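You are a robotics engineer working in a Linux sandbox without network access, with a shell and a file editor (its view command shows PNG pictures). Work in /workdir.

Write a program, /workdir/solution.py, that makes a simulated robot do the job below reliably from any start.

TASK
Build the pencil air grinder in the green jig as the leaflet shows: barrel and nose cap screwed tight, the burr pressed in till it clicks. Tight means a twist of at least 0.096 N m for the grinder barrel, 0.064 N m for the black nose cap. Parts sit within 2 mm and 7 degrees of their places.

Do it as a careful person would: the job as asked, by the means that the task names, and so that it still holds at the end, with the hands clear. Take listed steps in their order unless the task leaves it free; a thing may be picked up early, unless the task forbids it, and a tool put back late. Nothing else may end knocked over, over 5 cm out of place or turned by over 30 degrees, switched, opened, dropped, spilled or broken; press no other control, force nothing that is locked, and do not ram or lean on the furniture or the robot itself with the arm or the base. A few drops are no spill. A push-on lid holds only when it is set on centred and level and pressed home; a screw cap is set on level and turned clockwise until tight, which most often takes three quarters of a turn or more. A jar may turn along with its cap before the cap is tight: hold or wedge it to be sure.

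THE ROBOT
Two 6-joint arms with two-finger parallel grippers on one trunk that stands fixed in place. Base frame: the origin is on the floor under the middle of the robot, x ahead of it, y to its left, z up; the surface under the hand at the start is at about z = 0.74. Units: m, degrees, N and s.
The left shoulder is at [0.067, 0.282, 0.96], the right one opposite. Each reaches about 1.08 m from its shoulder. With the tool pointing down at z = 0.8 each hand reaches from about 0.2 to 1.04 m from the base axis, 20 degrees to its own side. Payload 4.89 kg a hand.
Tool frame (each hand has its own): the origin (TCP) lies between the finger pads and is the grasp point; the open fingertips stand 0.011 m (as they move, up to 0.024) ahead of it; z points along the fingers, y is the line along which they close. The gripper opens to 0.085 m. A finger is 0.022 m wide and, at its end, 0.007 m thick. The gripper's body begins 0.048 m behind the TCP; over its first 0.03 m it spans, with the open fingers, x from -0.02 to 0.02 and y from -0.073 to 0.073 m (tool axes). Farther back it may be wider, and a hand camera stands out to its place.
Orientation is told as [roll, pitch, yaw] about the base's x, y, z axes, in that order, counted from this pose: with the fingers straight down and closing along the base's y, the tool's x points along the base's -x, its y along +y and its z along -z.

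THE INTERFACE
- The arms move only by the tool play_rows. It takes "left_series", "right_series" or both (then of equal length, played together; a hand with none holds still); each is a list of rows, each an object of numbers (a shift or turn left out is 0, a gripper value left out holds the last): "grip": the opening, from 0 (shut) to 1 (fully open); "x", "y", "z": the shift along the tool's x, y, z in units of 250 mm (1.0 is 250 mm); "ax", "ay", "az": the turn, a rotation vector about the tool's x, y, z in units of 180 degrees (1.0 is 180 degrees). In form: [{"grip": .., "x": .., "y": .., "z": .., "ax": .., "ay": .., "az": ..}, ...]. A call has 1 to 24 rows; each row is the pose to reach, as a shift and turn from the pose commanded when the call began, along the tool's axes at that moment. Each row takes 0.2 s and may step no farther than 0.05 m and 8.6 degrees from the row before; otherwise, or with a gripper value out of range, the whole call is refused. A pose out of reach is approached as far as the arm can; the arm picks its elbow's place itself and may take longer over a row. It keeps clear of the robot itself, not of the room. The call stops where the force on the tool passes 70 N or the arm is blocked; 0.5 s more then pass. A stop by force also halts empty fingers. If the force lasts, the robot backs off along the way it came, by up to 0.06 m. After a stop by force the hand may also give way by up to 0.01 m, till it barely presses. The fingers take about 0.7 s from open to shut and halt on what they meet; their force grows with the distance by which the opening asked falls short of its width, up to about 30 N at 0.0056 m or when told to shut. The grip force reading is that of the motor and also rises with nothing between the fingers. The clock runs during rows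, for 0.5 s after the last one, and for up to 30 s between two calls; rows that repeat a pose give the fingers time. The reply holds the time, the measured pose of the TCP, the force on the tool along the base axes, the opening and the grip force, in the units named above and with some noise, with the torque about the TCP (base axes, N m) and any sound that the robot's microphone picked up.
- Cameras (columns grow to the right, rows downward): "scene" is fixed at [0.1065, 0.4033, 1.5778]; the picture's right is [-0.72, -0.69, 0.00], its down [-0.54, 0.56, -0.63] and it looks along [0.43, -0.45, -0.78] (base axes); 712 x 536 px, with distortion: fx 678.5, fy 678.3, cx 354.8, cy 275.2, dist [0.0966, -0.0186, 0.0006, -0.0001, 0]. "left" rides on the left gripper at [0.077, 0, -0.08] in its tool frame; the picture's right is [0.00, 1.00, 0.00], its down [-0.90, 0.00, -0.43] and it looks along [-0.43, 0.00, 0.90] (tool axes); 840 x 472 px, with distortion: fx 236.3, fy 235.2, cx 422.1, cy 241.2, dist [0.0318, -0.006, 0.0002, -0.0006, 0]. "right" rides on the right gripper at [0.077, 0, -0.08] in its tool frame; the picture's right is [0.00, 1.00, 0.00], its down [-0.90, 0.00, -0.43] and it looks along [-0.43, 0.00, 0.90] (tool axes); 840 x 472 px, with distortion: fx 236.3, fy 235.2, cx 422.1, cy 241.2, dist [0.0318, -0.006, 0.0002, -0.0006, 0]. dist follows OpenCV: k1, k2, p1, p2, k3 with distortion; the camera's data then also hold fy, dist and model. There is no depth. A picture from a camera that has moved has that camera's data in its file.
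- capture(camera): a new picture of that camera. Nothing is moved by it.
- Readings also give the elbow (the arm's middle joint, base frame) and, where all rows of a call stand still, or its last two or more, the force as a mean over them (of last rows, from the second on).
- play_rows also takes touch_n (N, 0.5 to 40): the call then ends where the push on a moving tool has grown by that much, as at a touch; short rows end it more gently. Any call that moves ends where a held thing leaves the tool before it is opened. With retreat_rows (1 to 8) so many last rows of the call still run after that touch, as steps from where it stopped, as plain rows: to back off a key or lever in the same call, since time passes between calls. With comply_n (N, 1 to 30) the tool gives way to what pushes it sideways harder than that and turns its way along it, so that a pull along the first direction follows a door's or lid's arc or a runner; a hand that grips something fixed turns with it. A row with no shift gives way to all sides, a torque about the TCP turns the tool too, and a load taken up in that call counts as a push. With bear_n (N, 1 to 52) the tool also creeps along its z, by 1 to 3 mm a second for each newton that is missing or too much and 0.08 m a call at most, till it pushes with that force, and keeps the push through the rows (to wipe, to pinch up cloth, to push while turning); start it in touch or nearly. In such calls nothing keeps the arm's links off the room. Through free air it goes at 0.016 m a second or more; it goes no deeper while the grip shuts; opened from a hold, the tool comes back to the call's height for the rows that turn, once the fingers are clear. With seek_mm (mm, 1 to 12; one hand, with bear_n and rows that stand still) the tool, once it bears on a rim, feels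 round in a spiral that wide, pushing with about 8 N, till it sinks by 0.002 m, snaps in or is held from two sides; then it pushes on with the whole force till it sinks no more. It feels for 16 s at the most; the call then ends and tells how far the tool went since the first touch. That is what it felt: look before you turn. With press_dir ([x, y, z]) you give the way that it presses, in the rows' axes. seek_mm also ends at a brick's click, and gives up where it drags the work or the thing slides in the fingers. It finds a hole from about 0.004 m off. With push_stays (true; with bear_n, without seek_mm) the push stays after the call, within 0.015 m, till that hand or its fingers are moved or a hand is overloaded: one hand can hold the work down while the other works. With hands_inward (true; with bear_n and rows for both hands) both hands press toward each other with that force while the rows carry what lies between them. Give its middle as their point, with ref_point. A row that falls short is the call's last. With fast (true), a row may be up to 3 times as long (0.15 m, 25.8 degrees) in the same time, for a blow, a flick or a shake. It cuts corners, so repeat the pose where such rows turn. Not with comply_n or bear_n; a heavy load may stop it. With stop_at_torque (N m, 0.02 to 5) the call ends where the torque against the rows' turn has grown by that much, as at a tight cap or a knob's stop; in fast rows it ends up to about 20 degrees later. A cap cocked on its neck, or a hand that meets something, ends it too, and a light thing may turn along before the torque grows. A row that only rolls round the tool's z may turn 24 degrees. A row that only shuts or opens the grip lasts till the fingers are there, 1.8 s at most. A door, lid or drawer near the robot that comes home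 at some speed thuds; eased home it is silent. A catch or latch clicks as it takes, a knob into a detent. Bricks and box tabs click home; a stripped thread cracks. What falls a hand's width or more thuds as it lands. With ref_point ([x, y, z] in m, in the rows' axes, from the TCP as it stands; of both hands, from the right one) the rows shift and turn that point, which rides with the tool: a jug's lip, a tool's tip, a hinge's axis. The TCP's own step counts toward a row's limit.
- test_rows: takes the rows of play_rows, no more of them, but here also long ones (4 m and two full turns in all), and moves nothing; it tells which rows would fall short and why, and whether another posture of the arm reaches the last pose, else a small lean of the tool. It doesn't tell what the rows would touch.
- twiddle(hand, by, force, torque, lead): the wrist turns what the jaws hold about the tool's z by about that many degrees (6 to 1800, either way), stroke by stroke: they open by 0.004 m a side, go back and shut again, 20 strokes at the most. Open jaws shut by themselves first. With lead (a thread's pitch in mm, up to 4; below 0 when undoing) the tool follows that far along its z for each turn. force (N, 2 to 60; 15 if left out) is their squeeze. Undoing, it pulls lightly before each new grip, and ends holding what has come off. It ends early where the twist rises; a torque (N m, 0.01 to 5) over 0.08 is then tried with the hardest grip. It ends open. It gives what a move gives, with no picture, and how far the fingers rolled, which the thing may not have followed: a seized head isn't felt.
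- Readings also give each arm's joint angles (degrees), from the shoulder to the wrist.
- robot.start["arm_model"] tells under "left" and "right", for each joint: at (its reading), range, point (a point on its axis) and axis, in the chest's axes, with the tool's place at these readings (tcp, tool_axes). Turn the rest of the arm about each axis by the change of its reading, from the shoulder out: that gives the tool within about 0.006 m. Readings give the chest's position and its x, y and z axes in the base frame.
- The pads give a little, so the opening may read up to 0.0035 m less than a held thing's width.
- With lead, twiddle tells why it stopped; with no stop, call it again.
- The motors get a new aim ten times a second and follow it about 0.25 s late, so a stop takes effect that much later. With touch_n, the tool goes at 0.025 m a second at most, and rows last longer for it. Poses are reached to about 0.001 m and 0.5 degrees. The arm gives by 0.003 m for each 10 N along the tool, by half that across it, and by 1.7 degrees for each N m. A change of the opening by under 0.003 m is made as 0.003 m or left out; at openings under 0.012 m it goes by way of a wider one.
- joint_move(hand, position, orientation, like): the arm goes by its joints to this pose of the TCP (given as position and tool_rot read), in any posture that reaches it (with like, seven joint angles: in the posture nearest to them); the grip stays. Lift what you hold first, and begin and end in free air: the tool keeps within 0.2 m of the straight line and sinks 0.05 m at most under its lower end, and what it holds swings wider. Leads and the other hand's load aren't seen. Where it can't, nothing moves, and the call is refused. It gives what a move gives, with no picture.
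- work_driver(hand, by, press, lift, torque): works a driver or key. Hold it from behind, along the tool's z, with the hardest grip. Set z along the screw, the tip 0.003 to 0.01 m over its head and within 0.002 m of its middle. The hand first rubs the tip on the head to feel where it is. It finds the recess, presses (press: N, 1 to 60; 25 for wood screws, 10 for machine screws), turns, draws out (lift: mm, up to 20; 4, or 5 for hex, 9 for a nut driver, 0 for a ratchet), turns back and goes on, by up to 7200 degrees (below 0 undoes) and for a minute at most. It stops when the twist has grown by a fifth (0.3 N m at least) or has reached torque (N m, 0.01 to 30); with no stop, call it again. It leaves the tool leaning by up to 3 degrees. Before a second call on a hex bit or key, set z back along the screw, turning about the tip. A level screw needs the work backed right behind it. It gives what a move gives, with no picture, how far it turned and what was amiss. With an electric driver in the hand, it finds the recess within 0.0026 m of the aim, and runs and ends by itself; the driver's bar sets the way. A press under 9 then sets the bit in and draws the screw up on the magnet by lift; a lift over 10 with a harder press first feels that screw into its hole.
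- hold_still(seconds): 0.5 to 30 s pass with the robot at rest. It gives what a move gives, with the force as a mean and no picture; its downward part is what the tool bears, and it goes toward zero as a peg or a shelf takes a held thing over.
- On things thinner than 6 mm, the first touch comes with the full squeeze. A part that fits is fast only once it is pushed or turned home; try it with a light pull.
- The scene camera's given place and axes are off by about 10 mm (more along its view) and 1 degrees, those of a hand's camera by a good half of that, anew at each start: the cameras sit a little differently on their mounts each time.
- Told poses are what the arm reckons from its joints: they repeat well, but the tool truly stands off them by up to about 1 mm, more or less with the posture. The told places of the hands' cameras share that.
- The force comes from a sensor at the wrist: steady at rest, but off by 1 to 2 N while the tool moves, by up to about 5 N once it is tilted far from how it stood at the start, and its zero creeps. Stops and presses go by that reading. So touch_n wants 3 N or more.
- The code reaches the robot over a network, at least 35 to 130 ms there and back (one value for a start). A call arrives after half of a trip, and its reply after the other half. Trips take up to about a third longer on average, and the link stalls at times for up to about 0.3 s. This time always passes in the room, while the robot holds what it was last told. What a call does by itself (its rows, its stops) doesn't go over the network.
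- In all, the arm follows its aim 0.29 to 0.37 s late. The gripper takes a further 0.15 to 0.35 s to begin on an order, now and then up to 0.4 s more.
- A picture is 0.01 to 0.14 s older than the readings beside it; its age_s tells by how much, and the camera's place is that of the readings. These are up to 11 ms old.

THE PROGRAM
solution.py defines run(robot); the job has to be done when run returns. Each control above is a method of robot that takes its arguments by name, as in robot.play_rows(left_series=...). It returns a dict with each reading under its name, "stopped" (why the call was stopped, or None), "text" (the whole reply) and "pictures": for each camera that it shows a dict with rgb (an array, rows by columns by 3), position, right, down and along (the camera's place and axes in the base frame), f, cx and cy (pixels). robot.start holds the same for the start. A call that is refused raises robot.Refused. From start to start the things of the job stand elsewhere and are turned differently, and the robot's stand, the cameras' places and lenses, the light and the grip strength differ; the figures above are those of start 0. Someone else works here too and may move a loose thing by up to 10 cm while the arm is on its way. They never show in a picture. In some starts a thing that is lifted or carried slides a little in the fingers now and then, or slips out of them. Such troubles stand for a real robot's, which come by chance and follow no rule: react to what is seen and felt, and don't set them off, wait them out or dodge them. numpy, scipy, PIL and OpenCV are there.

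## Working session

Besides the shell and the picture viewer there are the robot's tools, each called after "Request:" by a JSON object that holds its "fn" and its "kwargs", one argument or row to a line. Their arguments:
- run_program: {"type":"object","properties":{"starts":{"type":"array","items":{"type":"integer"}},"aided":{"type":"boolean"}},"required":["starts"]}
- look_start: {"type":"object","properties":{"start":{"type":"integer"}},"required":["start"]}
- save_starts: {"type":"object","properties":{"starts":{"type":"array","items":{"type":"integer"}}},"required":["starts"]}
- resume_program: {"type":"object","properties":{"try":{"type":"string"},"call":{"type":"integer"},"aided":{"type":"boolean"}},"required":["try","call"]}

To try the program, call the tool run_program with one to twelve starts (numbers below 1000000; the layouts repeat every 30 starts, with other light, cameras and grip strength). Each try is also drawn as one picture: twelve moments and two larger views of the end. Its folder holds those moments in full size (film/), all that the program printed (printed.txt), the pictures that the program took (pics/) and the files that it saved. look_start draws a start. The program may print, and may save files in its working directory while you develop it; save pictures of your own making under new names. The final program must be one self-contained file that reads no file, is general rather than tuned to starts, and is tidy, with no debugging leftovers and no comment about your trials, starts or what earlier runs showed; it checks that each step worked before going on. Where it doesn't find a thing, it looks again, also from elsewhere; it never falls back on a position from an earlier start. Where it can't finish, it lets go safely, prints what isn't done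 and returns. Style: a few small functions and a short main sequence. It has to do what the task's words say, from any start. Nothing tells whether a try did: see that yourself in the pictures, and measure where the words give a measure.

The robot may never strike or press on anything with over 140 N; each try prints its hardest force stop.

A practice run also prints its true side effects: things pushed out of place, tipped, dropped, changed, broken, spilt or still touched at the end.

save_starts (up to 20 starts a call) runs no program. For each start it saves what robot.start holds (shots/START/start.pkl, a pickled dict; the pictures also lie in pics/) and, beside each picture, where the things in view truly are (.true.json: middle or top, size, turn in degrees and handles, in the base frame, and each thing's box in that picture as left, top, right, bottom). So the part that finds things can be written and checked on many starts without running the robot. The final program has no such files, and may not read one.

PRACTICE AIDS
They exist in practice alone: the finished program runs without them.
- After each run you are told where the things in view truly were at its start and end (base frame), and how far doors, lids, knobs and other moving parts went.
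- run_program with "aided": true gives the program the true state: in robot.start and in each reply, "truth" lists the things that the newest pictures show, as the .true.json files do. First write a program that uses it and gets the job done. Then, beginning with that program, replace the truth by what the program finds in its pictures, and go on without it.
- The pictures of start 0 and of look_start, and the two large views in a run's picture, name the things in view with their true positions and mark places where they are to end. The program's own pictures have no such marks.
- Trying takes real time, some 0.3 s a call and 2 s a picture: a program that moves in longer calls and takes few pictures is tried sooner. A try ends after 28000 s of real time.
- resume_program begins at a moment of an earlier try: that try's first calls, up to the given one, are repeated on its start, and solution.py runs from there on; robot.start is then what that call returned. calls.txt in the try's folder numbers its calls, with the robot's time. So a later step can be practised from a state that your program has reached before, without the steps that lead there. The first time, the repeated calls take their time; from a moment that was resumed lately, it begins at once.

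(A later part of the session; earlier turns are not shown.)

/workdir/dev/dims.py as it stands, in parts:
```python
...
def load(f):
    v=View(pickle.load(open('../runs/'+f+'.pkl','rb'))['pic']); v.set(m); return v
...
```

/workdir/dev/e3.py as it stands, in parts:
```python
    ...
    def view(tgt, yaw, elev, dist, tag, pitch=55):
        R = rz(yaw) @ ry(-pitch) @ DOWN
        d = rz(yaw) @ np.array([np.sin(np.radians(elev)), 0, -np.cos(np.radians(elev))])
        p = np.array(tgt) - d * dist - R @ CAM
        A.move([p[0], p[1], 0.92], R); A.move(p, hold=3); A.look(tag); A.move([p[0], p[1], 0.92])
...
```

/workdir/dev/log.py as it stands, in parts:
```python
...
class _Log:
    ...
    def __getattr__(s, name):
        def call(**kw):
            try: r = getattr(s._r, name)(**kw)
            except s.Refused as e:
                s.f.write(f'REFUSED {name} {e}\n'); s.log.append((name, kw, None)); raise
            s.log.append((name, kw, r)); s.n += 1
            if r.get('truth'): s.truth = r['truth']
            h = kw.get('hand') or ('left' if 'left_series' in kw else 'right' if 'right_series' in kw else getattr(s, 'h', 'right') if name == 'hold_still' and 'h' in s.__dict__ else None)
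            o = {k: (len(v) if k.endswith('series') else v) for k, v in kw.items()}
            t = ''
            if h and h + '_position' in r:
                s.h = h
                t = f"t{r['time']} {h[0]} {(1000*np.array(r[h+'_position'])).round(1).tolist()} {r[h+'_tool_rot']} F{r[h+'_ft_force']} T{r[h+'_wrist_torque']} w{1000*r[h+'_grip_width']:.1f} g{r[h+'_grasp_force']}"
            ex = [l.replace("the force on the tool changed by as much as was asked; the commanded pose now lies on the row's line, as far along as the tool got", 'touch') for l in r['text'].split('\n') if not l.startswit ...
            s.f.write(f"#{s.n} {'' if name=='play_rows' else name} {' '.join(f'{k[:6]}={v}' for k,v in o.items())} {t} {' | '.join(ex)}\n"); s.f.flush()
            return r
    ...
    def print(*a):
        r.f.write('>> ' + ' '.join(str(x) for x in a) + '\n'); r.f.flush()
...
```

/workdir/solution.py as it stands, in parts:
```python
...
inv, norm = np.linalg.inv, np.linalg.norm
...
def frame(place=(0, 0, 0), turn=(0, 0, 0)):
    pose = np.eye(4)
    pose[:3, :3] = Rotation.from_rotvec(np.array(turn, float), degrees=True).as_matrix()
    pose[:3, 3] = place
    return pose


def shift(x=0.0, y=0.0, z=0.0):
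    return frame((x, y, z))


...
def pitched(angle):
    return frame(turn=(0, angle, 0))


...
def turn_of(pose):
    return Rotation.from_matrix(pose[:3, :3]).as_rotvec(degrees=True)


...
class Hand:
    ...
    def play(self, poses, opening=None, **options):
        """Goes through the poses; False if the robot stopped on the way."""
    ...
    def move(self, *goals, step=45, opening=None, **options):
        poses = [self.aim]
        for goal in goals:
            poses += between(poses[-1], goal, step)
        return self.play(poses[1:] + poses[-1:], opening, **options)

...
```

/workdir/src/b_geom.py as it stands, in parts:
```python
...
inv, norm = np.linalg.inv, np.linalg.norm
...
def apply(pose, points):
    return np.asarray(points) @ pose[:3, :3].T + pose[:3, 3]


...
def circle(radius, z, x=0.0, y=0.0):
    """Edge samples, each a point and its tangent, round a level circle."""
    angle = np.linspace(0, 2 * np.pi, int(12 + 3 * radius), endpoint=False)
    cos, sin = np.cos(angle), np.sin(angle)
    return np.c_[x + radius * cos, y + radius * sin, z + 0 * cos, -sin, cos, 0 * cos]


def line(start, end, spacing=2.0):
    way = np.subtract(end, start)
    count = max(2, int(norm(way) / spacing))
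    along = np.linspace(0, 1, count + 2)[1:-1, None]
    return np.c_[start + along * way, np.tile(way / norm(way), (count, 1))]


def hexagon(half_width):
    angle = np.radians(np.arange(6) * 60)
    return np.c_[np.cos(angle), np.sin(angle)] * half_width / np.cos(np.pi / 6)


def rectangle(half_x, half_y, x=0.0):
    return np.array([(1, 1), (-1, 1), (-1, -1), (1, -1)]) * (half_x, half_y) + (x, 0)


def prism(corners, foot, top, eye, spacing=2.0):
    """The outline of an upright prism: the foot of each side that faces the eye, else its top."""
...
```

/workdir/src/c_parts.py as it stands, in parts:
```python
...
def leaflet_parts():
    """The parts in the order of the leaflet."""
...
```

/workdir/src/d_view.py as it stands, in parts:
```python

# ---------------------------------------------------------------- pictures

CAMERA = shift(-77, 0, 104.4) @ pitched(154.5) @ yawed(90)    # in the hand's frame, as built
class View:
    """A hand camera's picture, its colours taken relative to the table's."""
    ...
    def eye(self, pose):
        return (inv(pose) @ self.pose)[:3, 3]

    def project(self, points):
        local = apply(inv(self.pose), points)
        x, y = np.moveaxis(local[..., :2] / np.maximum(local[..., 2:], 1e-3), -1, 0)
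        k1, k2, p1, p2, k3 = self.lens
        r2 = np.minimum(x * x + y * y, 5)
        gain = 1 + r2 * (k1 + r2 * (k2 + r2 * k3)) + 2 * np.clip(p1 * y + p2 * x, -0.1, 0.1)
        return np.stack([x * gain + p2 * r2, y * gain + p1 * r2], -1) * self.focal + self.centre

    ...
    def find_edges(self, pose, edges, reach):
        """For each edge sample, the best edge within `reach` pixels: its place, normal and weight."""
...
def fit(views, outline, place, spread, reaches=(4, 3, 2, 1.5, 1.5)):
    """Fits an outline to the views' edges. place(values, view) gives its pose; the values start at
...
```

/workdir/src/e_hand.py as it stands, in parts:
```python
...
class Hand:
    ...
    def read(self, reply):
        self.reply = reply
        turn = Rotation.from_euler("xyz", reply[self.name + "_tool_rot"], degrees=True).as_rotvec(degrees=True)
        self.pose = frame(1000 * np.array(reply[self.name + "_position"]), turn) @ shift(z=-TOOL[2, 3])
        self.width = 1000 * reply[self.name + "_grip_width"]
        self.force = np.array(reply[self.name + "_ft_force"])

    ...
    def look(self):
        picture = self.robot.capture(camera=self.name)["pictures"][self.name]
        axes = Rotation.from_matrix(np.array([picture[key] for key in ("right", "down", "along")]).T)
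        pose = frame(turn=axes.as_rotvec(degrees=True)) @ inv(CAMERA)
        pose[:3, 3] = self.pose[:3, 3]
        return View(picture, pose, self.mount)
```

```bash
cd /workdir/runs/007_start0; sed -n '/>> silencer top/,$p' trace.txt | grep -E '>>|twiddle|bear_n|stopped' | sed "s/'size[^]]*\], //; s/'foot_top_z'//; s/'name': '[a-z -]*', 'centre'://" | cut -c1-420; cd /workdir; cat > dev/e5.py <<'E'

def run(robot):
    R = Hand(robot, 'right')
    base = frame((500, -200, 900))
    R.move(base)
    def go(T, n=1, **kw):
        R.play([base @ T] * n, **kw); e = inv(base @ shift(z=24)) @ R.pose @ shift(z=24); c = inv(shift(z=24)) @ T @ shift(z=24)
        print(c[:3, 3], turn_of(c), '->', e[:3, 3], turn_of(e))
    for x in [0, 0, .1, .2, .3, .4, .5, .6, .7, .8, .9, 1, 1.2, 1.4, 1.6, 1.8, 2, 1.8, 1.6, 1.4, 1.2, 1, .8, .6, .4]: go(shift(x))
    for a in [.1, .2, .3, .4, .5, .6, .7, .8, .6, .4, .2, 0]: go(shift(z=24) @ pitched(a) @ shift(z=-24))
    print('from above')
    for x in [0, .15, .3, .45, .6, .75, .9]:
        R.play([base @ shift(z=10)]); go(shift(x, -x, x), 2)
    print('in one call')
    for x in [0, .15, .3, .45, .6, .75, .9]:
        R.play([base @ shift(3, 3, 3), base @ shift(x, -x, x)]); go(shift(x, -x, x))
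E
cat src/[a-e]_*.py dev/e5.py dev/log.py > solution.py
```

```text
>> silencer top [-0.76  0.29] 1.0
>> both [-0.01 -0.19  2.57] 0.9569779621783175 { [0.508, -0.046, 0.768], 'yaw': -108.0, 'tilt': 0, : [0.761, 0.775]}
>> held [-0.28  0.28 -2.43] 14.9
>> carried { [0.598, 0.025, 0.904], 'yaw': -107.0, 'tilt': 21, : [0.894, 0.913]} [597.25  25.17 904.37]
#258  right_=9 touch_=4 t458.8 r [597.4, 24.6, 922.6] [0.0, -0.2, -0.2] F[0.5, -0.3, 2.3] T[0.03, 0.06, 0.01] w14.9 g30.5 stopped in row 6 (right hand): touch
>> entry False 147.8645346329964
#259  right_=5 bear_n=8 seek_m=2 t476.1 r [597.0, 23.0, 920.8] [0.0, -0.3, 1.2] F[1.0, 0.0, 8.9] T[0.01, -0.02, 0.01] w14.9 g29.7 the right tool went since the first touch: [-0.0001, -0.001, -0.0016]
>> seek 146.06424371611863
>> placed { [0.6, 0.025, 0.901], 'yaw': -105.0, 'tilt': 29, : [0.891, 0.912]}
>> barrel top [-0.33 -1.34] 0.39993867551037754
>> both [-0.03  0.62  0.6 ] 0.5244751535827297 { [0.475, -0.15, 0.797], 'yaw': -108.0, 'tilt': 0, : [0.761, 0.834]}
>> held [  0.03   0.25 -47.9 ] 20.1
>> carried { [0.597, 0.026, 0.934], 'yaw': -108.0, 'tilt': 1, : [0.897, 0.97]} [597.35  25.36 934.3 ]
>> entry True 122.40140527913942
#285  right_=20 touch_=4 t515.4 r [597.5, 24.6, 890.0] [0.0, 0.3, -0.2] F[0.4, -0.5, 1.1] T[0.02, 0.0, 0.02] w20.1 g29.4 stopped in row 20 (right hand): touch
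>> mid False 69.80129577166828
#286  right_=5 bear_n=5 t517.1 r [597.6, 24.7, 890.0] [0.0, 0.3, -0.2] F[0.2, -0.5, 4.7] T[-0.03, 0.09, 0.02] w20.1 g30.0 
>> bear 69.80129577166828
#287 twiddle hand=right by=1500 force=20 torque=0.15 lead=1.5 t582.3 r [597.9, 24.4, 887.7] [-0.3, 0.0, -120.0] F[0.4, -0.2, 0.3] T[0.01, 0.05, 0.01] w31.4 g0.0 fingers rolled: 1020.0 | strokes: 7
>> twiddle 67.50147120391907
>> { [0.598, 0.025, 0.851], 'yaw': -45.0, 'tilt': 0, : [0.815, 0.888]}
#289 twiddle hand=right by=1500 force=20 torque=0.15 lead=1.5 t629.1 r [598.0, 24.6, 887.3] [0.1, 1.0, 43.6] F[0.7, -0.3, 0.0] T[0.03, 0.1, -0.01] w30.4 g0.1 fingers rolled: 414.0 | strokes: 5 | stopped: the twist at the wrist rose to the torque asked for
>> twiddle 67.11096099233384
>> { [0.598, 0.025, 0.85], 'yaw': -109.0, 'tilt': 0, : [0.813, 0.886]}
>> placed { [0.598, 0.025, 0.85], 'yaw': -109.0, 'tilt': 0, : [0.813, 0.886]}
>> nose cap top [-0.48  0.08] 0.6615384615384615
>> both [ 0.09 -0.12  2.15] 0.7378048780487805 { [0.417, -0.132, 0.769], 'yaw': -108.0, 'tilt': 0, : [0.761, 0.777]}
>> held [-0.04  0.92 -6.95] 19.5
>> carried { [0.599, 0.025, 0.903], 'yaw': -108.0, 'tilt': 0, : [0.895, 0.911]} [598.12  24.16 905.05]
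>> entry True 141.15168947082415
#315  right_=4 touch_=4 t659.8 r [598.2, 24.6, 916.4] [-0.1, 0.1, 0.1] F[0.3, 0.3, 0.0] T[-0.06, 0.07, 0.01] w19.5 g29.4 stopped in row 4 (right hand): touch
>> mid False 137.15168947082415
#316  right_=5 bear_n=5 t661.5 r [598.4, 24.9, 916.4] [-0.1, 0.1, 0.1] F[-0.5, -0.1, 6.1] T[-0.09, 0.11, 0.0] w19.5 g30.2 
>> bear 137.15168947082415
#317 twiddle hand=right by=1500 force=20 torque=0.1 lead=1.5 t725.9 r [598.9, 24.2, 914.4] [-0.9, -0.1, -120.1] F[0.3, -0.2, -0.1] T[0.01, 0.02, -0.01] w31.4 g0.0 fingers rolled: 1020.0 | strokes: 7
>> twiddle 135.15533186728953
>> { [0.598, 0.025, 0.889], 'yaw': -47.0, 'tilt': 0, : [0.881, 0.897]}
#319 twiddle hand=right by=1500 force=20 torque=0.1 lead=1.5 t749.0 r [598.5, 24.1, 914.6] [0.9, 0.6, 57.5] F[0.6, -0.2, 0.0] T[0.02, 0.08, 0.0] w30.7 g0.1 fingers rolled: 39.0 | strokes: 2 | stopped: the twist at the wrist rose to the torque asked for
>> twiddle 135.35743111119447
>> { [0.598, 0.025, 0.889], 'yaw': -107.0, 'tilt': 0, : [0.881, 0.897]}
>> placed { [0.598, 0.025, 0.889], 'yaw': -107.0, 'tilt': 0, : [0.881, 0.897]}
>> burr top [-1.63 -1.01] 0.34
>> both [-0.07 -0.04 -0.08] 0.28369273942567547 { [0.434, -0.079, 0.772], 'yaw': -108.0, 'tilt': 0, : [0.752, 0.792]}
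>> held [  0.19   0.15 -26.48] 5.8999999999999995
>> carried { [0.599, 0.025, 0.919], 'yaw': -108.0, 'tilt': 1, : [0.898, 0.939]} [597.54  25.3  917.82]
>> entry True 141.51825015110268
>> seat True 130.01825015110256
#346  right_=5 bear_n=20 seek_m=2 t800.3 r [597.1, 26.3, 920.7] [-0.3, -0.3, 0.0] F[0.8, -0.7, 6.7] T[0.01, 0.06, 0.02] w5.9 g28.9 the right tool went since the first touch: [-0.0009, 0.001, 0.0]
>> seek 121.92087495411265
>> placed { [0.601, 0.027, 0.834], 'yaw': -96.0, 'tilt': 8, : [0.813, 0.855]}
```

Request:
{"fn": "run_program", "kwargs": {
  "starts": [0,1],
  "aided": true
}}

```text
start 0: the program ran to its end; ended at 65 s after 66 calls; force stops 0; side effects: none; picture: runs/008_start0/film.png
truly, at the start (base frame, m): inlet stem middle [0.544, 0.066, 0.772], turned -69.0 degrees; green seal middle [0.452, 0.257, 0.763], turned -58.0 degrees; ribbed throttle sleeve middle [0.532, 0.241, 0.771], turned -58.0 degrees; green seal middle [0.51, 0.163, 0.763], turned -58.0 degrees; red end plate middle [0.653, 0.056, 0.747], turned -12.0 degrees; vaned rotor middle [0.561, 0.194, 0.793], turned -58.0 degrees; brass liner middle [0.503, 0.288, 0.775], turned -58.0 degrees; blue-sealed bearing middle [0.451, -0.027, 0.765], turned -108.0 degrees; white silencer middle [0.508, -0.046, 0.768], turned -108.0 degrees; grinder barrel middle [0.475, -0.15, 0.797], turned -108.0 degrees; black nose cap middle [0.417, -0.132, 0.769], turned -108.0 degrees; golden burr middle [0.435, -0.079, 0.772], turned -108.0 degrees; right parts board middle [0.463, -0.089, 0.752], turned -108.0 degrees; left parts board middle [0.506, 0.225, 0.752], turned -58.0 degrees; leaflet middle [0.854, -0.045, 0.873], turned -86.0 degrees
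truly, at the end (base frame, m): inlet stem middle [0.544, 0.066, 0.772], turned -69.0 degrees; green seal middle [0.452, 0.257, 0.763], turned -58.0 degrees; ribbed throttle sleeve middle [0.532, 0.241, 0.771], turned -58.0 degrees; green seal middle [0.51, 0.163, 0.763], turned -58.0 degrees; red end plate middle [0.653, 0.056, 0.747], turned -12.0 degrees; vaned rotor middle [0.561, 0.194, 0.793], turned -58.0 degrees; brass liner middle [0.503, 0.288, 0.775], turned -58.0 degrees; blue-sealed bearing middle [0.451, -0.027, 0.765], turned -108.0 degrees; white silencer middle [0.508, -0.046, 0.768], turned -108.0 degrees; grinder barrel middle [0.475, -0.15, 0.797], turned -108.0 degrees; black nose cap middle [0.417, -0.132, 0.769], turned -108.0 degrees; golden burr middle [0.435, -0.079, 0.772], turned -108.0 degrees; right parts board middle [0.463, -0.089, 0.752], turned -108.0 degrees; left parts board middle [0.506, 0.225, 0.752], turned -58.0 degrees; leaflet middle [0.854, -0.045, 0.873], turned -86.0 degrees
real 59 cpu 1

start 1: the program ran to its end; ended at 71 s after 66 calls; force stops 0; side effects: none; picture: runs/008_start1/film.png
truly, at the start (base frame, m): inlet stem middle [0.703, 0.099, 0.772], turned 20.0 degrees; green seal middle [0.461, 0.178, 0.763], turned -85.0 degrees; ribbed throttle sleeve middle [0.526, 0.129, 0.771], turned -85.0 degrees; green seal middle [0.471, 0.069, 0.763], turned -85.0 degrees; red end plate middle [0.699, 0.293, 0.747], turned -155.0 degrees; vaned rotor middle [0.531, 0.074, 0.793], turned -85.0 degrees; brass liner middle [0.521, 0.184, 0.775], turned -85.0 degrees; blue-sealed bearing middle [0.627, -0.163, 0.765], turned -74.0 degrees; white silencer middle [0.684, -0.147, 0.768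], turned -74.0 degrees; grinder barrel middle [0.714, -0.252, 0.797], turned -74.0 degrees; black nose cap middle [0.657, -0.269, 0.769], turned -74.0 degrees; golden burr middle [0.642, -0.216, 0.772], turned -74.0 degrees; left parts board middle [0.496, 0.126, 0.752], turned -85.0 degrees; right parts board middle [0.671, -0.208, 0.752], turned -74.0 degrees; leaflet middle [0.896, 0.038, 0.873], turned -80.0 degrees
truly, at the end (base frame, m): inlet stem middle [0.703, 0.099, 0.772], turned 20.0 degrees; green seal middle [0.461, 0.178, 0.763], turned -85.0 degrees; ribbed throttle sleeve middle [0.526, 0.129, 0.771], turned -85.0 degrees; green seal middle [0.471, 0.069, 0.763], turned -85.0 degrees; red end plate middle [0.699, 0.293, 0.747], turned -155.0 degrees; vaned rotor middle [0.531, 0.074, 0.793], turned -85.0 degrees; brass liner middle [0.521, 0.184, 0.775], turned -85.0 degrees; blue-sealed bearing middle [0.627, -0.163, 0.765], turned -74.0 degrees; white silencer middle [0.684, -0.147, 0.768], turned -74.0 degrees; grinder barrel middle [0.714, -0.252, 0.797], turned -74.0 degrees; black nose cap middle [0.657, -0.269, 0.769], turned -74.0 degrees; golden burr middle [0.642, -0.216, 0.772], turned -74.0 degrees; right parts board middle [0.671, -0.208, 0.752], turned -74.0 degrees; left parts board middle [0.496, 0.126, 0.752], turned -85.0 degrees; leaflet middle [0.896, 0.038, 0.873], turned -80.0 degrees
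real 65 cpu 0
```

```bash
cd /workdir; paste <(grep '>>' runs/*8_start0/trace.txt | tr -s ' ') <(grep '>>' runs/*_start1/trace.txt | sed 's/.*->//'| tr -s ' ')
```

```text
>> [0. 0. 0.] [0. 0. 0.] -> [-0.3 -0.5 0.3] [0. 0. 0.]	 [-0.4 -0.3 0.2] [0. 0. 0.]
>> [0. 0. 0.] [0. 0. 0.] -> [-0.3 -0.5 0.2] [0. 0. 0.]	 [-0.4 -0.3 0.2] [0. 0. 0.]
>> [0.1 0. 0. ] [0. 0. 0.] -> [-0.3 -0.5 0.2] [0. 0. 0.]	 [-0.4 -0.3 0.2] [0. 0. 0.]
>> [0.2 0. 0. ] [0. 0. 0.] -> [0.2 0.4 0.3] [0. 0. 0.]	 [-0.4 -0.3 0.2] [0. 0. 0.]
>> [0.3 0. 0. ] [0. 0. 0.] -> [0.2 0.4 0.3] [0. 0. 0.]	 [0.4 0.4 0.4] [0. 0. 0.]
>> [0.4 0. 0. ] [0. 0. 0.] -> [0.2 0.4 0.3] [0. 0. 0.]	 [0.4 0.3 0.4] [0. 0. 0.]
>> [0.5 0. 0. ] [0. 0. 0.] -> [0.2 0.4 0.3] [0. 0. 0.]	 [0.4 0.3 0.5] [0. 0. 0.]
>> [0.6 0. 0. ] [0. 0. 0.] -> [0.2 0.4 0.3] [0. 0. 0.]	 [0.4 0.3 0.4] [0. 0. 0.]
>> [0.7 0. 0. ] [0. 0. 0.] -> [0.2 0.4 0.2] [0. 0. 0.]	 [0.4 0.3 0.4] [0. 0. 0.]
>> [0.8 0. 0. ] [0. 0. 0.] -> [0.2 0.4 0.3] [0. 0. 0.]	 [0.4 0.3 0.4] [0. 0. 0.]
>> [0.9 0. 0. ] [0. 0. 0.] -> [0.2 0.4 0.3] [0. 0. 0.]	 [0.4 0.3 0.4] [0. 0. 0.]
>> [1. 0. 0.] [0. 0. 0.] -> [0.2 0.4 0.3] [0. 0. 0.]	 [0.4 0.3 0.4] [0. 0. 0.]
>> [1.2 0. 0. ] [0. 0. 0.] -> [ 1.1 -0.4 0.4] [0. 0. 0.]	 [ 1.2 -0.6 0.5] [0. 0. 0.]
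>> [1.4 0. 0. ] [0. 0. 0.] -> [ 1.1 -0.4 0.4] [0. 0. 0.]	 [ 1.1 -0.5 0.5] [0. 0. 0.]
>> [1.6 0. 0. ] [0. 0. 0.] -> [1.8 0.1 0.3] [0. 0. 0.]	 [ 1.9 -0.1 0.2] [0. 0. 0.]
>> [1.8 0. 0. ] [0. 0. 0.] -> [1.8 0.1 0.4] [0. 0. 0.]	 [ 1.9 -0.2 0.3] [0. 0. 0.]
>> [2. 0. 0.] [0. 0. 0.] -> [1.8 0.1 0.4] [0. 0. 0.]	 [ 1.9 -0.1 0.3] [0. 0. 0.]
>> [1.8 0. 0. ] [0. 0. 0.] -> [1.8 0.1 0.4] [0. 0. 0.]	 [ 1.9 -0.1 0.3] [0. 0. 0.]
>> [1.6 0. 0. ] [0. 0. 0.] -> [1.8 0.1 0.4] [0. 0. 0.]	 [ 1.9 -0.1 0.3] [0. 0. 0.]
>> [1.4 0. 0. ] [0. 0. 0.] -> [1.8 0.1 0.4] [0. 0. 0.]	 [ 1.9 -0.2 0.3] [0. 0. 0.]
>> [1.2 0. 0. ] [0. 0. 0.] -> [ 1.2 -0.2 0.3] [0. 0. 0.]	 [ 1.9 -0.1 0.3] [0. 0. 0.]
>> [1. 0. 0.] [0. 0. 0.] -> [ 1.1 -0.2 0.3] [0. 0. 0.]	 [ 1.1 -0.8 0.4] [0. 0. 0.]
>> [0.8 0. 0. ] [0. 0. 0.] -> [ 1.1 -0.2 0.3] [0. 0. 0.]	 [ 1. -0.7 0.4] [0. 0. 0.]
>> [0.6 0. 0. ] [0. 0. 0.] -> [0.4 0.4 0.1] [0. 0. 0.]	 [ 1. -0.7 0.4] [0. 0. 0.]
>> [0.4 0. 0. ] [0. 0. 0.] -> [0.4 0.4 0.1] [0. 0. 0.]	 [0.4 0.4 0.4] [0. 0. 0.]
>> [0. 0. 0.] [0. 0.1 0. ] -> [0.4 0.4 0.1] [0. 0. 0.]	 [-0.3 -0.3 0.7] [0. 0. 0.]
>> [0. 0. 0.] [0. 0.2 0. ] -> [0.4 0.4 0.1] [0. 0. 0.]	 [-0.3 -0.3 0.7] [0. 0. 0.]
>> [0. 0. 0.] [0. 0.3 0. ] -> [0.4 0.4 0.1] [0. 0. 0.]	 [-0.3 -0.3 0.7] [0. 0. 0.]
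>> [0. 0. 0.] [0. 0.4 0. ] -> [0.4 0.4 0.1] [0. 0. 0.]	 [-0.4 -0.1 -0.4] [-0.3 0.5 0. ]
>> [0. 0. 0.] [0. 0.5 0. ] -> [-0.2 -0.2 0.1] [0. 0.6 0. ]	 [-0.3 -0.1 -0.1] [-0.3 0.4 0. ]
>> [0. 0. 0.] [0. 0.6 0. ] -> [-0.2 -0.2 0.2] [0. 0.6 0. ]	 [-0.3 -0.1 -0.1] [-0.3 0.4 0. ]
>> [0. 0. 0.] [0. 0.7 0. ] -> [-0.2 -0.2 0.2] [0. 0.6 0. ]	 [-0.3 -0.2 -0.1] [ 0.2 0.7 -0. ]
>> [0. 0. 0.] [0. 0.8 0. ] -> [-0.2 -0.2 0.2] [0. 0.6 0. ]	 [-0.3 -0.2 -0.1] [ 0.2 0.7 -0. ]
>> [0. 0. 0.] [0. 0.6 0. ] -> [-0.2 -0.2 0.2] [0. 0.6 0. ]	 [-0.3 -0.2 -0.1] [ 0.2 0.7 -0. ]
>> [0. 0. 0.] [0. 0.4 0. ] -> [-0.2 -0.2 0.2] [0. 0.6 0. ]	 [-0.3 -0.2 -0.1] [ 0.2 0.7 -0. ]
>> [0. 0. 0.] [0. 0.2 0. ] -> [-0.2 -0.2 0.2] [0. 0.6 0. ]	 [-0.1 0. 0.3] [0. 0. 0.]
>> [0. 0. 0.] [0. 0. 0.] -> [-0.4 -0.2 0.3] [ 0. -0.1 0. ]	 [-0.2 -0.1 0.1] [0. 0. 0.]
>> from above	>> from above
>> [0. 0. 0.] [0. 0. 0.] -> [-0.2 -0.1 0.3] [ 0. -0.1 0. ]	 [-0.4 -0.3 0. ] [0. 0. 0.]
>> [ 0.15 -0.15 0.15] [0. 0. 0.] -> [-0.2 -0.1 0.4] [ 0. -0.1 0. ]	 [-0.1 0.1 0.3] [0. 0. 0.]
>> [ 0.3 -0.3 0.3] [0. 0. 0.] -> [-0.3 -0.3 0.6] [ 0. -0.1 0. ]	 [ 0.3 -1. 0.8] [0. 0. 0.]
>> [ 0.45 -0.45 0.45] [0. 0. 0.] -> [0.1 0. 0.8] [ 0. -0.1 0. ]	 [ 0.4 -1. 0.7] [0. 0. 0.]
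>> [ 0.6 -0.6 0.6] [0. 0. 0.] -> [ 0.8 -0.8 0.7] [ 0. -0.1 0. ]	 [ 0.2 -0.9 0.9] [0. 0. 0.]
>> [ 0.75 -0.75 0.75] [0. 0. 0.] -> [ 0.6 -0.6 1. ] [ 0. -0.1 0. ]	 [ 0.6 -0.9 1.3] [0. 0. 0.]
>> [ 0.9 -0.9 0.9] [0. 0. 0.] -> [ 0.5 -1.3 1.1] [ 0. -0.1 0. ]	 [ 0.8 -1.3 1.3] [0. 0. 0.]
>> in one call	>> in one call
>> [0. 0. 0.] [0. 0. 0.] -> [ 0.1 -0.1 0. ] [ 0. -0.1 0. ]	 [ 0.5 -0.4 -0.2] [0. 0. 0.]
>> [ 0.15 -0.15 0.15] [0. 0. 0.] -> [-0.3 -0.1 0.7] [ 0. -0.1 0. ]	 [ 0.6 -0.2 0.5] [0. 0. 0.]
>> [ 0.3 -0.3 0.3] [0. 0. 0.] -> [0.1 0.1 0.2] [ 0. -0.1 0. ]	 [ 0.7 -0.6 0.3] [0. 0. 0.]
>> [ 0.45 -0.45 0.45] [0. 0. 0.] -> [ 0. -0.3 0.4] [ 0. -0.1 0. ]	 [ 0.7 -0.4 0.8] [0. 0. 0.]
>> [ 0.6 -0.6 0.6] [0. 0. 0.] -> [ 0.5 -1. 0.6] [ 0. -0.1 0. ]	 [ 0.7 -1.2 1. ] [0. 0. 0.]
>> [ 0.75 -0.75 0.75] [0. 0. 0.] -> [ 0.7 -0.7 0.6] [ 0. -0.1 0. ]	 [ 0.8 -1.3 1.1] [0. 0. 0.]
>> [ 0.9 -0.9 0.9] [0. 0. 0.] -> [ 0.7 -0.8 0.6] [ 0. -0.1 0. ]	 [ 0.5 -1.3 1. ] [0. 0. 0.]
```

```bash
cd /workdir; cat > dev/off.py <<'E'
import glob,pickle,sys,os
exec(''.join(open(f).read() for f in sorted(glob.glob('/workdir/src/*.py'))))
np.set_printoptions(precision=2,suppress=True,linewidth=170)
class Fake:
    def __init__(s,start): s.start=start
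    def capture(s,camera): return s.r
def views_of(run,mounts={}):
    log=pickle.load(open(glob.glob(f'/workdir/runs/{run}*')[0]+'/log.pkl','rb'))
    f=Fake(log[0][2]); H={n:Hand(f,n) for n in('left','right')}; out={}; i=0
    for n,kw,r in log[1:]:
        if r is None: continue
        i+=1
        if 'left_position' in r:
            for h in H.values(): h.read(r)
        if n=='capture' and kw['camera'] in H:
            f.r=r; h=H[kw['camera']]; h.mount=mounts.get(h.name,CAMERA); v=h.look(); v.raw=r['pictures'][h.name]['rgb']; v.truth=r.get('truth'); v.name=h.name; v.width=h.width; v.pic=r['pictures'][h.name]; v.other=H['left' if h.name=='right' else 'right'].pose; v.gf=h.reply[h.name+'_grasp_force']; out[i]=v
    return out
def draw(v,items,c,half,size=300,label=None):
    u=v.project(np.array(c,float)) if len(c)==3 else np.array(c,float); f=size/2/half; x0,y0=u-half
    im=cv2.warpAffine(v.raw[...,::-1].copy(),np.array([[f,0,-x0*f],[0,f,-y0*f]]),(size,size),flags=cv2.INTER_CUBIC); im=(255*(im/255.)**.75).astype(np.uint8)
    for k,(outline,pose) in enumerate(items):
        for q in v.project(apply(pose,outline(v.eye(pose))[:,:3])): cv2.circle(im,(int((q[0]-x0)*f*4),int((q[1]-y0)*f*4)),3,[(0,255,255),(255,0,255),(255,255,0)][k%3],-1,cv2.LINE_AA,2)
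    im=im[::-1,::-1].copy()
    if label is not None: cv2.putText(im,str(label),(2,12),0,.45,(255,255,255),1)
    return im
def sheet(ims,n,name='a'):
    ims=list(ims)+[ims[0]*0]*(-len(ims)%n)
    cv2.imwrite(f'/workdir/pics/{name}.png',np.vstack([np.hstack(ims[i:i+n]) for i in range(0,len(ims),n)]))
M0={'right':CAMERA@frame([3.9,-1.26,-2.9],[.36,.76,.29]),'left':CAMERA@frame([1.48,-.64,6.7],[-.225,.52,-.36])}
E
cd dev; python3 - <<'E'
from off import *
V=views_of('007',M0)
ks=[k for k in V if k>40]
ims=[]
for j in (0,1,3):
  for i,p in enumerate(leaflet_parts()):
    v=V[ks[i*5+j]]
    t=[t for t in V[ks[i*5]].truth if t['name'].endswith(p.name.split()[-1])]
    t.sort(key=lambda t:norm(np.array(t['centre'][:2])*1000-V[ks[i*5]].pose[:2,3]))
    c=apply(v.hand_pose,[0,0,p.length/2-p.hold]) if j==3 else np.array(t[0]['centre'])*1000
    ims.append(draw(v,[],c,[20,30,0,45 if p.length>30 else 32][j],200,ks[i*5+j]))
sheet(ims,9)
E
```

```text
(no output)
```

View /workdir/pics/a.png

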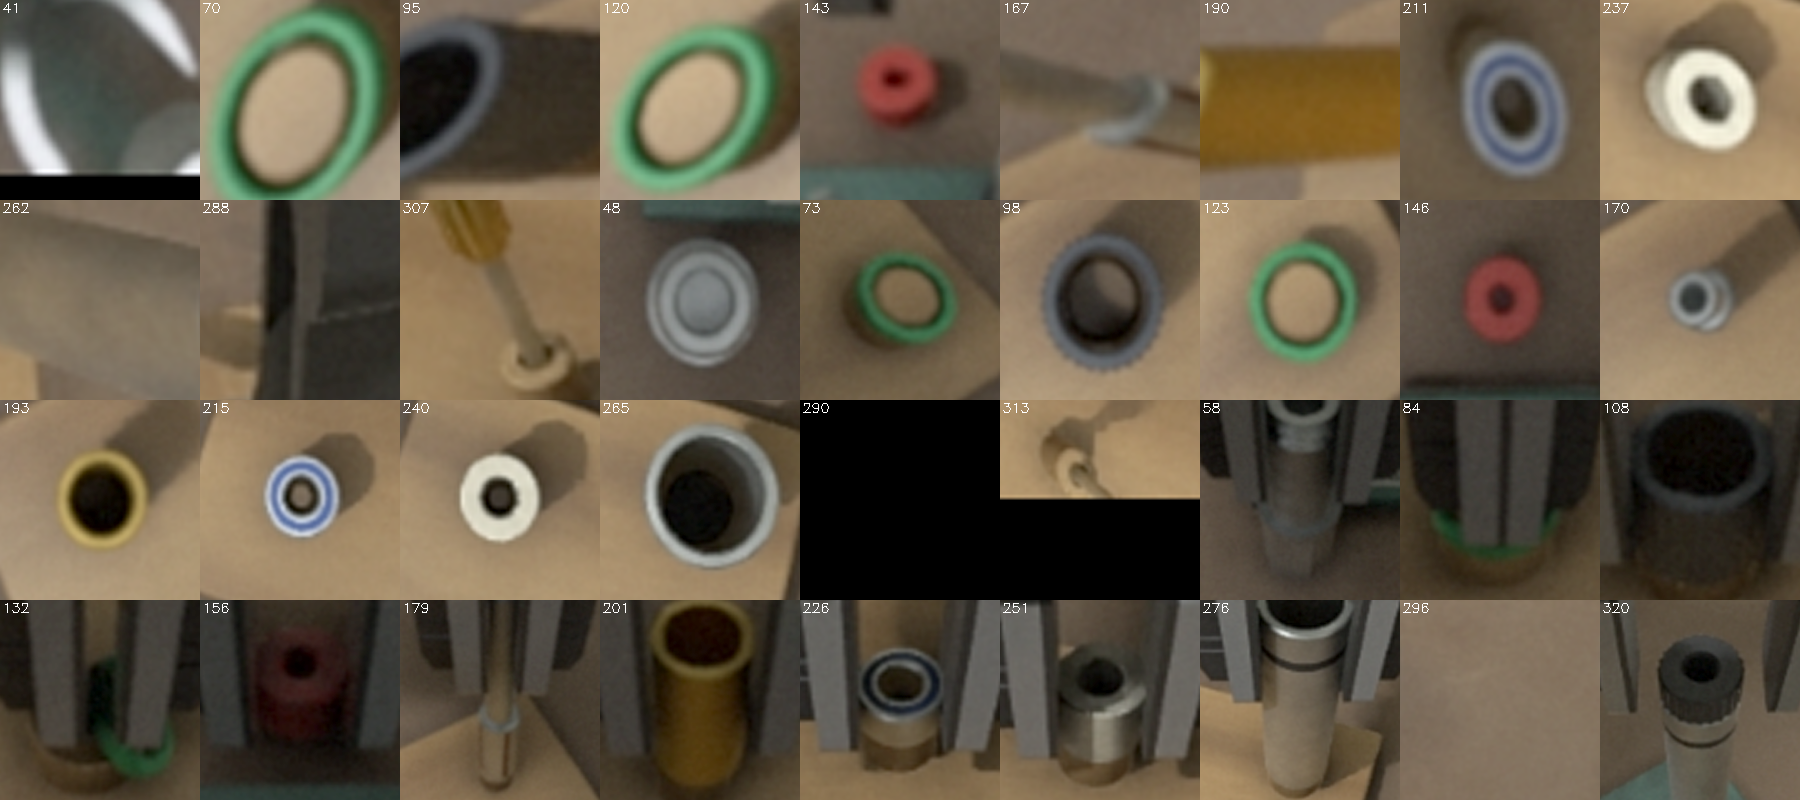

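```bash
cd /workdir/dev; cat > fitjig2.py <<'E'
from off import *
def oldview(f,mount):
    d=pickle.load(open(f,'rb')); p=d['pic']
    pose=frame(p['position']*1000,Rotation.from_matrix(np.array([p['right'],p['down'],p['along']]).T).as_rotvec(degrees=True))@inv(CAMERA)
    v=View(p,pose,mount); v.raw=p['rgb']; return v
def pr(c,f,t,eye,n):
    o=[]
    for a,b,k in zip(c,np.roll(c,-1,0),n):
        z=f if np.dot(eye[:2]-a,(b[1]-a[1],a[0]-b[0]))>0 else t
        o.append(line((*a,z),(*b,z),norm(b-a)/(k+.5)))
    return np.vstack(o)
def model(g,eye):
    a,b,h1,lx,lh,lw,ri,h2=g
    return np.vstack([pr(rectangle(a,b),0,h1,eye,[25,37]*2),pr(rectangle(lh,lw,lx),h1,h1,eye,[5,27]*2),pr(hexagon(ri),h2,h2,eye,[10]*6)])
ims=[]
for h,n in(('r','right'),('l','left')):
  for freem in (0,1):
    V=[oldview(f'../runs/005_start0/j{h}{k}.pkl',M0[n]) for k in range(10)]
    x=np.r_[np.zeros(6),598,24.6,740,0,37.5,55,8,-29.5,5.4,27,8.9,29]
    free=np.arange(0 if freem else 6,len(x))
    J=lambda x:frame(x[6:9],(0,0,x[9]))
    for rng in [3,2,1.5,1.5]:
        eyes=[v.eye(J(x)) for v in V]
        E=[v.find_edges(J(x),model(x[10:],e),rng) for v,e in zip(V,eyes)]
        def res(y):
            z=x.copy(); z[free]=y; o=[]
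            for v,eye,(e,nn,w) in zip(V,eyes,E):
                v.mount=M0[n]@frame(z[:3],z[3:6]); o.append(((v.project(apply(J(z),model(z[10:],eye)[:,:3]))-e)*nn).sum(1)*w)
            return np.concatenate(o)
        from scipy.optimize import least_squares
        r=least_squares(res,x[free],loss='cauchy',f_scale=.3); x[free]=r.x; res(r.x)
    print(h,x[:6],x[6:10],x[10:],np.median(abs(r.fun)).round(3))
  for k in (1,2,6):
    rr=r.fun.reshape(10,-1)[k]; print('  ',np.array([np.median(s) for s in np.split(rr,np.cumsum([25,37,25,37,5,27,5,27,10,10,10,10,10]))]))
v=oldview('../runs/006_start0/stem.pkl',M0['right']); v2=oldview('../runs/006_start0/red.pkl',M0['right'])
sheet([draw(q,[(lambda e:np.vstack([model(x[10:],e),pr(rectangle(*x[10:12]),x[12],x[12],e,[25,37]*2)]),frame((598.3,24.7,740)))],c,110,700) for q,c in((v,(580,25,750)),(v2,(610,55,750)))],2)
E
python3 fitjig2.py
```

```text
r [0. 0. 0. 0. 0. 0.] [598.43  24.43 747.04  -0.05] [ 37.28  54.35   1.34 -28.73   5.19  26.16   9.04  22.08] 0.241
r [ 0.28 -0.85 -0.03 -0.26 -0.02 -0.17] [598.48  24.57 746.85   0.08] [ 37.27  54.3    1.67 -28.77   5.18  26.14   9.06  22.22] 0.205
   [ 0.22 -0.52 -0.15  0.3   0.34 -0.24 -0.29  0.3   0.42  0.37 -0.27 -0.35 -0.07  0.18]
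   [-0.49 -0.14  0.17 -0.18  0.29 -0.08 -0.3   0.13 -0.67 -0.06 -0.25  0.37  0.11 -0.03]
   [ 0.47  0.12 -0.12 -0.19  0.26 -0.1  -0.16  0.23 -0.56 -0.94 -0.81 -0.31 -1.1  -0.23]
l [0. 0. 0. 0. 0. 0.] [598.04  24.02 747.67   0.19] [ 37.67  54.63   1.45 -28.67   5.33  26.31   8.87  22.89] 0.241
l [-0.04 -0.5   1.18  0.01  0.02  0.03] [597.89  24.06 746.83   0.16] [ 37.45  54.42   1.75 -28.67   5.31  26.16   8.83  22.94] 0.23
   [ 0.42 -0.44 -0.26  0.09  0.21  0.14 -0.27 -0.14  0.23  0.31 -0.1  -0.35 -0.09 -0.13]
   [-0.4  -0.03  0.11 -0.12  0.24 -0.25 -0.57  0.29 -0.26 -0.08 -0.41  0.34  0.14 -0.27]
   [ 0.52  0.41  0.41 -0.1   0.02 -0.11 -0.    0.05  0.08 -0.41  0.21 -0.24 -1.72 -1.33]
```

View /workdir/pics/a.png

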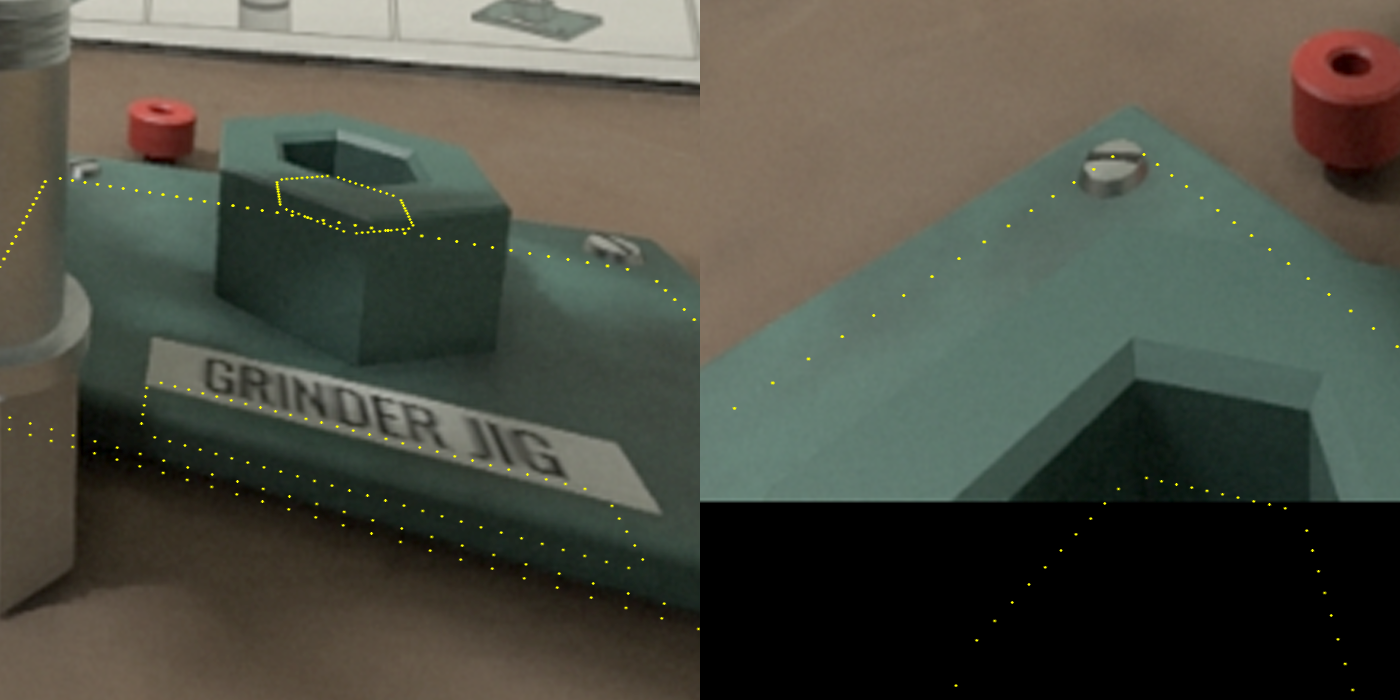

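```bash
cd /workdir/dev; cat > cal2.py <<'E'
from off import *
V=views_of('007'); ks=sorted(V); parts=leaflet_parts()
R=[V[k] for k in ks[:6]]; L=[V[k] for k in ks[6:12]]
Lb=frame((506.2,224.9,740),(0,0,-58.3+90)); Rb=frame((463,-88.7,740),(0,0,-18))
tests={'left':[(0,48,52,(544,66,740)),(1,73,78,(452,257,761)),(2,98,103,(532,241,761)),(3,123,None,(510,163,761)),(4,146,None,(653,56,740))],'right':[(7,215,None,(451,-27,761)),(8,240,None,(508,-46,761)),(9,265,None,(475,-150,761)),(10,296,None,(417,-132,761))]}
lab=lambda e:prism(rectangle(5.25,26.15,-28.7),8.3,8.3,e,1)
plate=lambda e:prism(rectangle(37.3,54.5),8,8,e,4)
sock=lambda e:prism(hexagon(9),29,29,e,2)
scr=lambda e:np.vstack([circle(3.2,9.7,i*28.2,j*45.2) for i in(-1,1) for j in(-1,1)])
def ev(name,m):
    o=[]
    for i,a,b,c in tests[name]:
        b=ks[ks.index(a)+1]; vs=[V[a],V[b]]
        for v in vs: v.mount=m
        x,q=fit(vs,parts[i].outline,lambda x,_:frame(c)@shift(*x),[3,3,3]); o.append(x)
    return np.mean(o,0),np.std(o,0)
for name,views in(('right',R),('left',L)):
    print(name,'BA',*ev(name,M0[name]))
    for nm,fs,sw in [('label',[lab],1),('label fixed',[lab],0),('label+screws',[lab,scr],1),('all',[lab,plate,sock],1),('all fixed',[lab,plate,sock],0),('all+scr',[lab,plate,sock,scr],1)]:
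        jig=frame((598,24.6,740))
        def place(v,view):
            view.mount=M0[name]@frame(v[:3],v[3:6])
            return jig@frame((v[6],v[7],0),(0,0,v[8]))@shift(-28.7*(nm=='label'))@np.diag([1+v[9],1+v[10],1,1])@shift(28.7*(nm=='label'))
        v,q=fit(views,lambda e:np.vstack([f(e) for f in fs]),place,[60]*3+[7]*3+[8,8,5]+[.05 if sw else 1e-5]*2,(3,2,1.5,1.5,1.5))
        place(v,views[0]); print('  ',nm,v[:9],v[9:]*100,round(q,2),*ev(name,views[0].mount))
E
python3 cal2.py
```

```text
right BA [ 0.34 -0.34  0.46] [0.46 0.27 0.29]
   label [ 0.54  0.3   0.63  0.13 -0.1   0.03 -0.28  0.03 -0.15] [-1.91 -0.23] 1.0 [ 0.49 -0.02 -0.  ] [0.41 0.27 0.26]
   label fixed [ 0.64  0.    0.2   0.03 -0.12  0.03 -0.33  0.03 -0.16] [-0. -0.] 1.0 [0.33 0.   0.29] [0.44 0.26 0.27]
   label+screws [ 0.61 -0.04  0.42  0.04 -0.12  0.03 -0.32  0.06 -0.12] [-0.14 -0.31] 0.9 [ 0.35 -0.01  0.07] [0.44 0.26 0.27]
   all [ 0.51  0.16  0.16  0.04 -0.08  0.03 -0.22  0.14 -0.08] [ 0.22 -0.19] 0.94 [ 0.43 -0.03  0.39] [0.44 0.26 0.27]
   all fixed [ 0.46  0.15  0.19  0.04 -0.07  0.03 -0.26  0.12 -0.1 ] [ 0. -0.] 0.94 [ 0.42 -0.05  0.36] [0.44 0.27 0.27]
   all+scr [ 0.48  0.02  0.18  0.02 -0.08  0.03 -0.22  0.13 -0.06] [ 0.16 -0.22] 0.9 [ 0.37 -0.04  0.32] [0.44 0.26 0.27]
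left BA [-0.1  -0.4   1.91] [0.24 0.17 0.35]
   label [ 1.18  0.08  1.45  0.24 -0.34  0.2  -0.39  0.17 -0.15] [0.36 0.15] 1.0 [-0.15 -0.    0.74] [0.22 0.16 0.35]
   label fixed [ 1.18  0.17  1.61  0.28 -0.34  0.2  -0.37  0.16 -0.15] [0. 0.] 1.0 [-0.09 -0.    0.64] [0.21 0.16 0.34]
   label+screws [ 1.15 -0.1   1.26  0.18 -0.33  0.2  -0.38  0.21 -0.13] [ 0.07 -0.35] 0.93 [-0.22 -0.02  0.82] [0.23 0.16 0.37]
   all [ 0.55 -0.08  0.85  0.14 -0.14  0.21 -0.21  0.21 -0.07] [0.78 0.11] 0.93 [-0.24 -0.14  1.18] [0.25 0.16 0.39]
   all fixed [ 0.48  0.26  1.47  0.28 -0.13  0.2  -0.35  0.21 -0.07] [ 0. -0.] 0.91 [-0.08 -0.15  0.79] [0.23 0.17 0.34]
   all+scr [ 0.68 -0.14  0.96  0.14 -0.19  0.2  -0.26  0.22 -0.07] [ 0.56 -0.11] 0.89 [-0.25 -0.12  1.06] [0.24 0.16 0.39]
```

```bash
cd /workdir/dev; cat >> off.py <<'E'
M1={'right':M0['right']@frame([.55,.1,.2],[.04,-.1,.03]),'left':M0['left']@frame([.9,.2,1.55],[.28,-.25,.2])}
E
python3 - <<'E'
from off import *
V=views_of('007',M1); ks=sorted(V); P=leaflet_parts()
ims=[]
for i,k,c in [(0,58,(544,66,740)),(2,108,(532,241,761)),(4,156,(653,56,740)),(5,179,(560,203,755)),(6,201,(506,291,761)),(7,226,(451,-27,761)),(8,251,(508,-46,761)),(9,276,(475,-150,761)),(10,307,(417,-132,761)),(11,338,(434,-79,752))]:
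    k=min(ks,key=lambda q:abs(q-k)); p=P[i]; a=V[k]; b=V[ks[ks.index(k)+1]]; held=inv(a.hand_pose)@frame(c); held=shift(held[0,3],0,held[2,3])
    for v,o in((a,0),(b,0),(b,1)):
        v.raw=np.clip(v.raw*(1.6 if o==0 else 1),0,255).astype(np.uint8)
        ims.append(draw(v,[(p.outline,v.hand_pose@held)] if o else [],apply(v.hand_pose@held,[0,0,p.length*.55]),62 if p.length>50 else 34,200,k))
sheet(ims,9)
E
```

```text
(no output)
```

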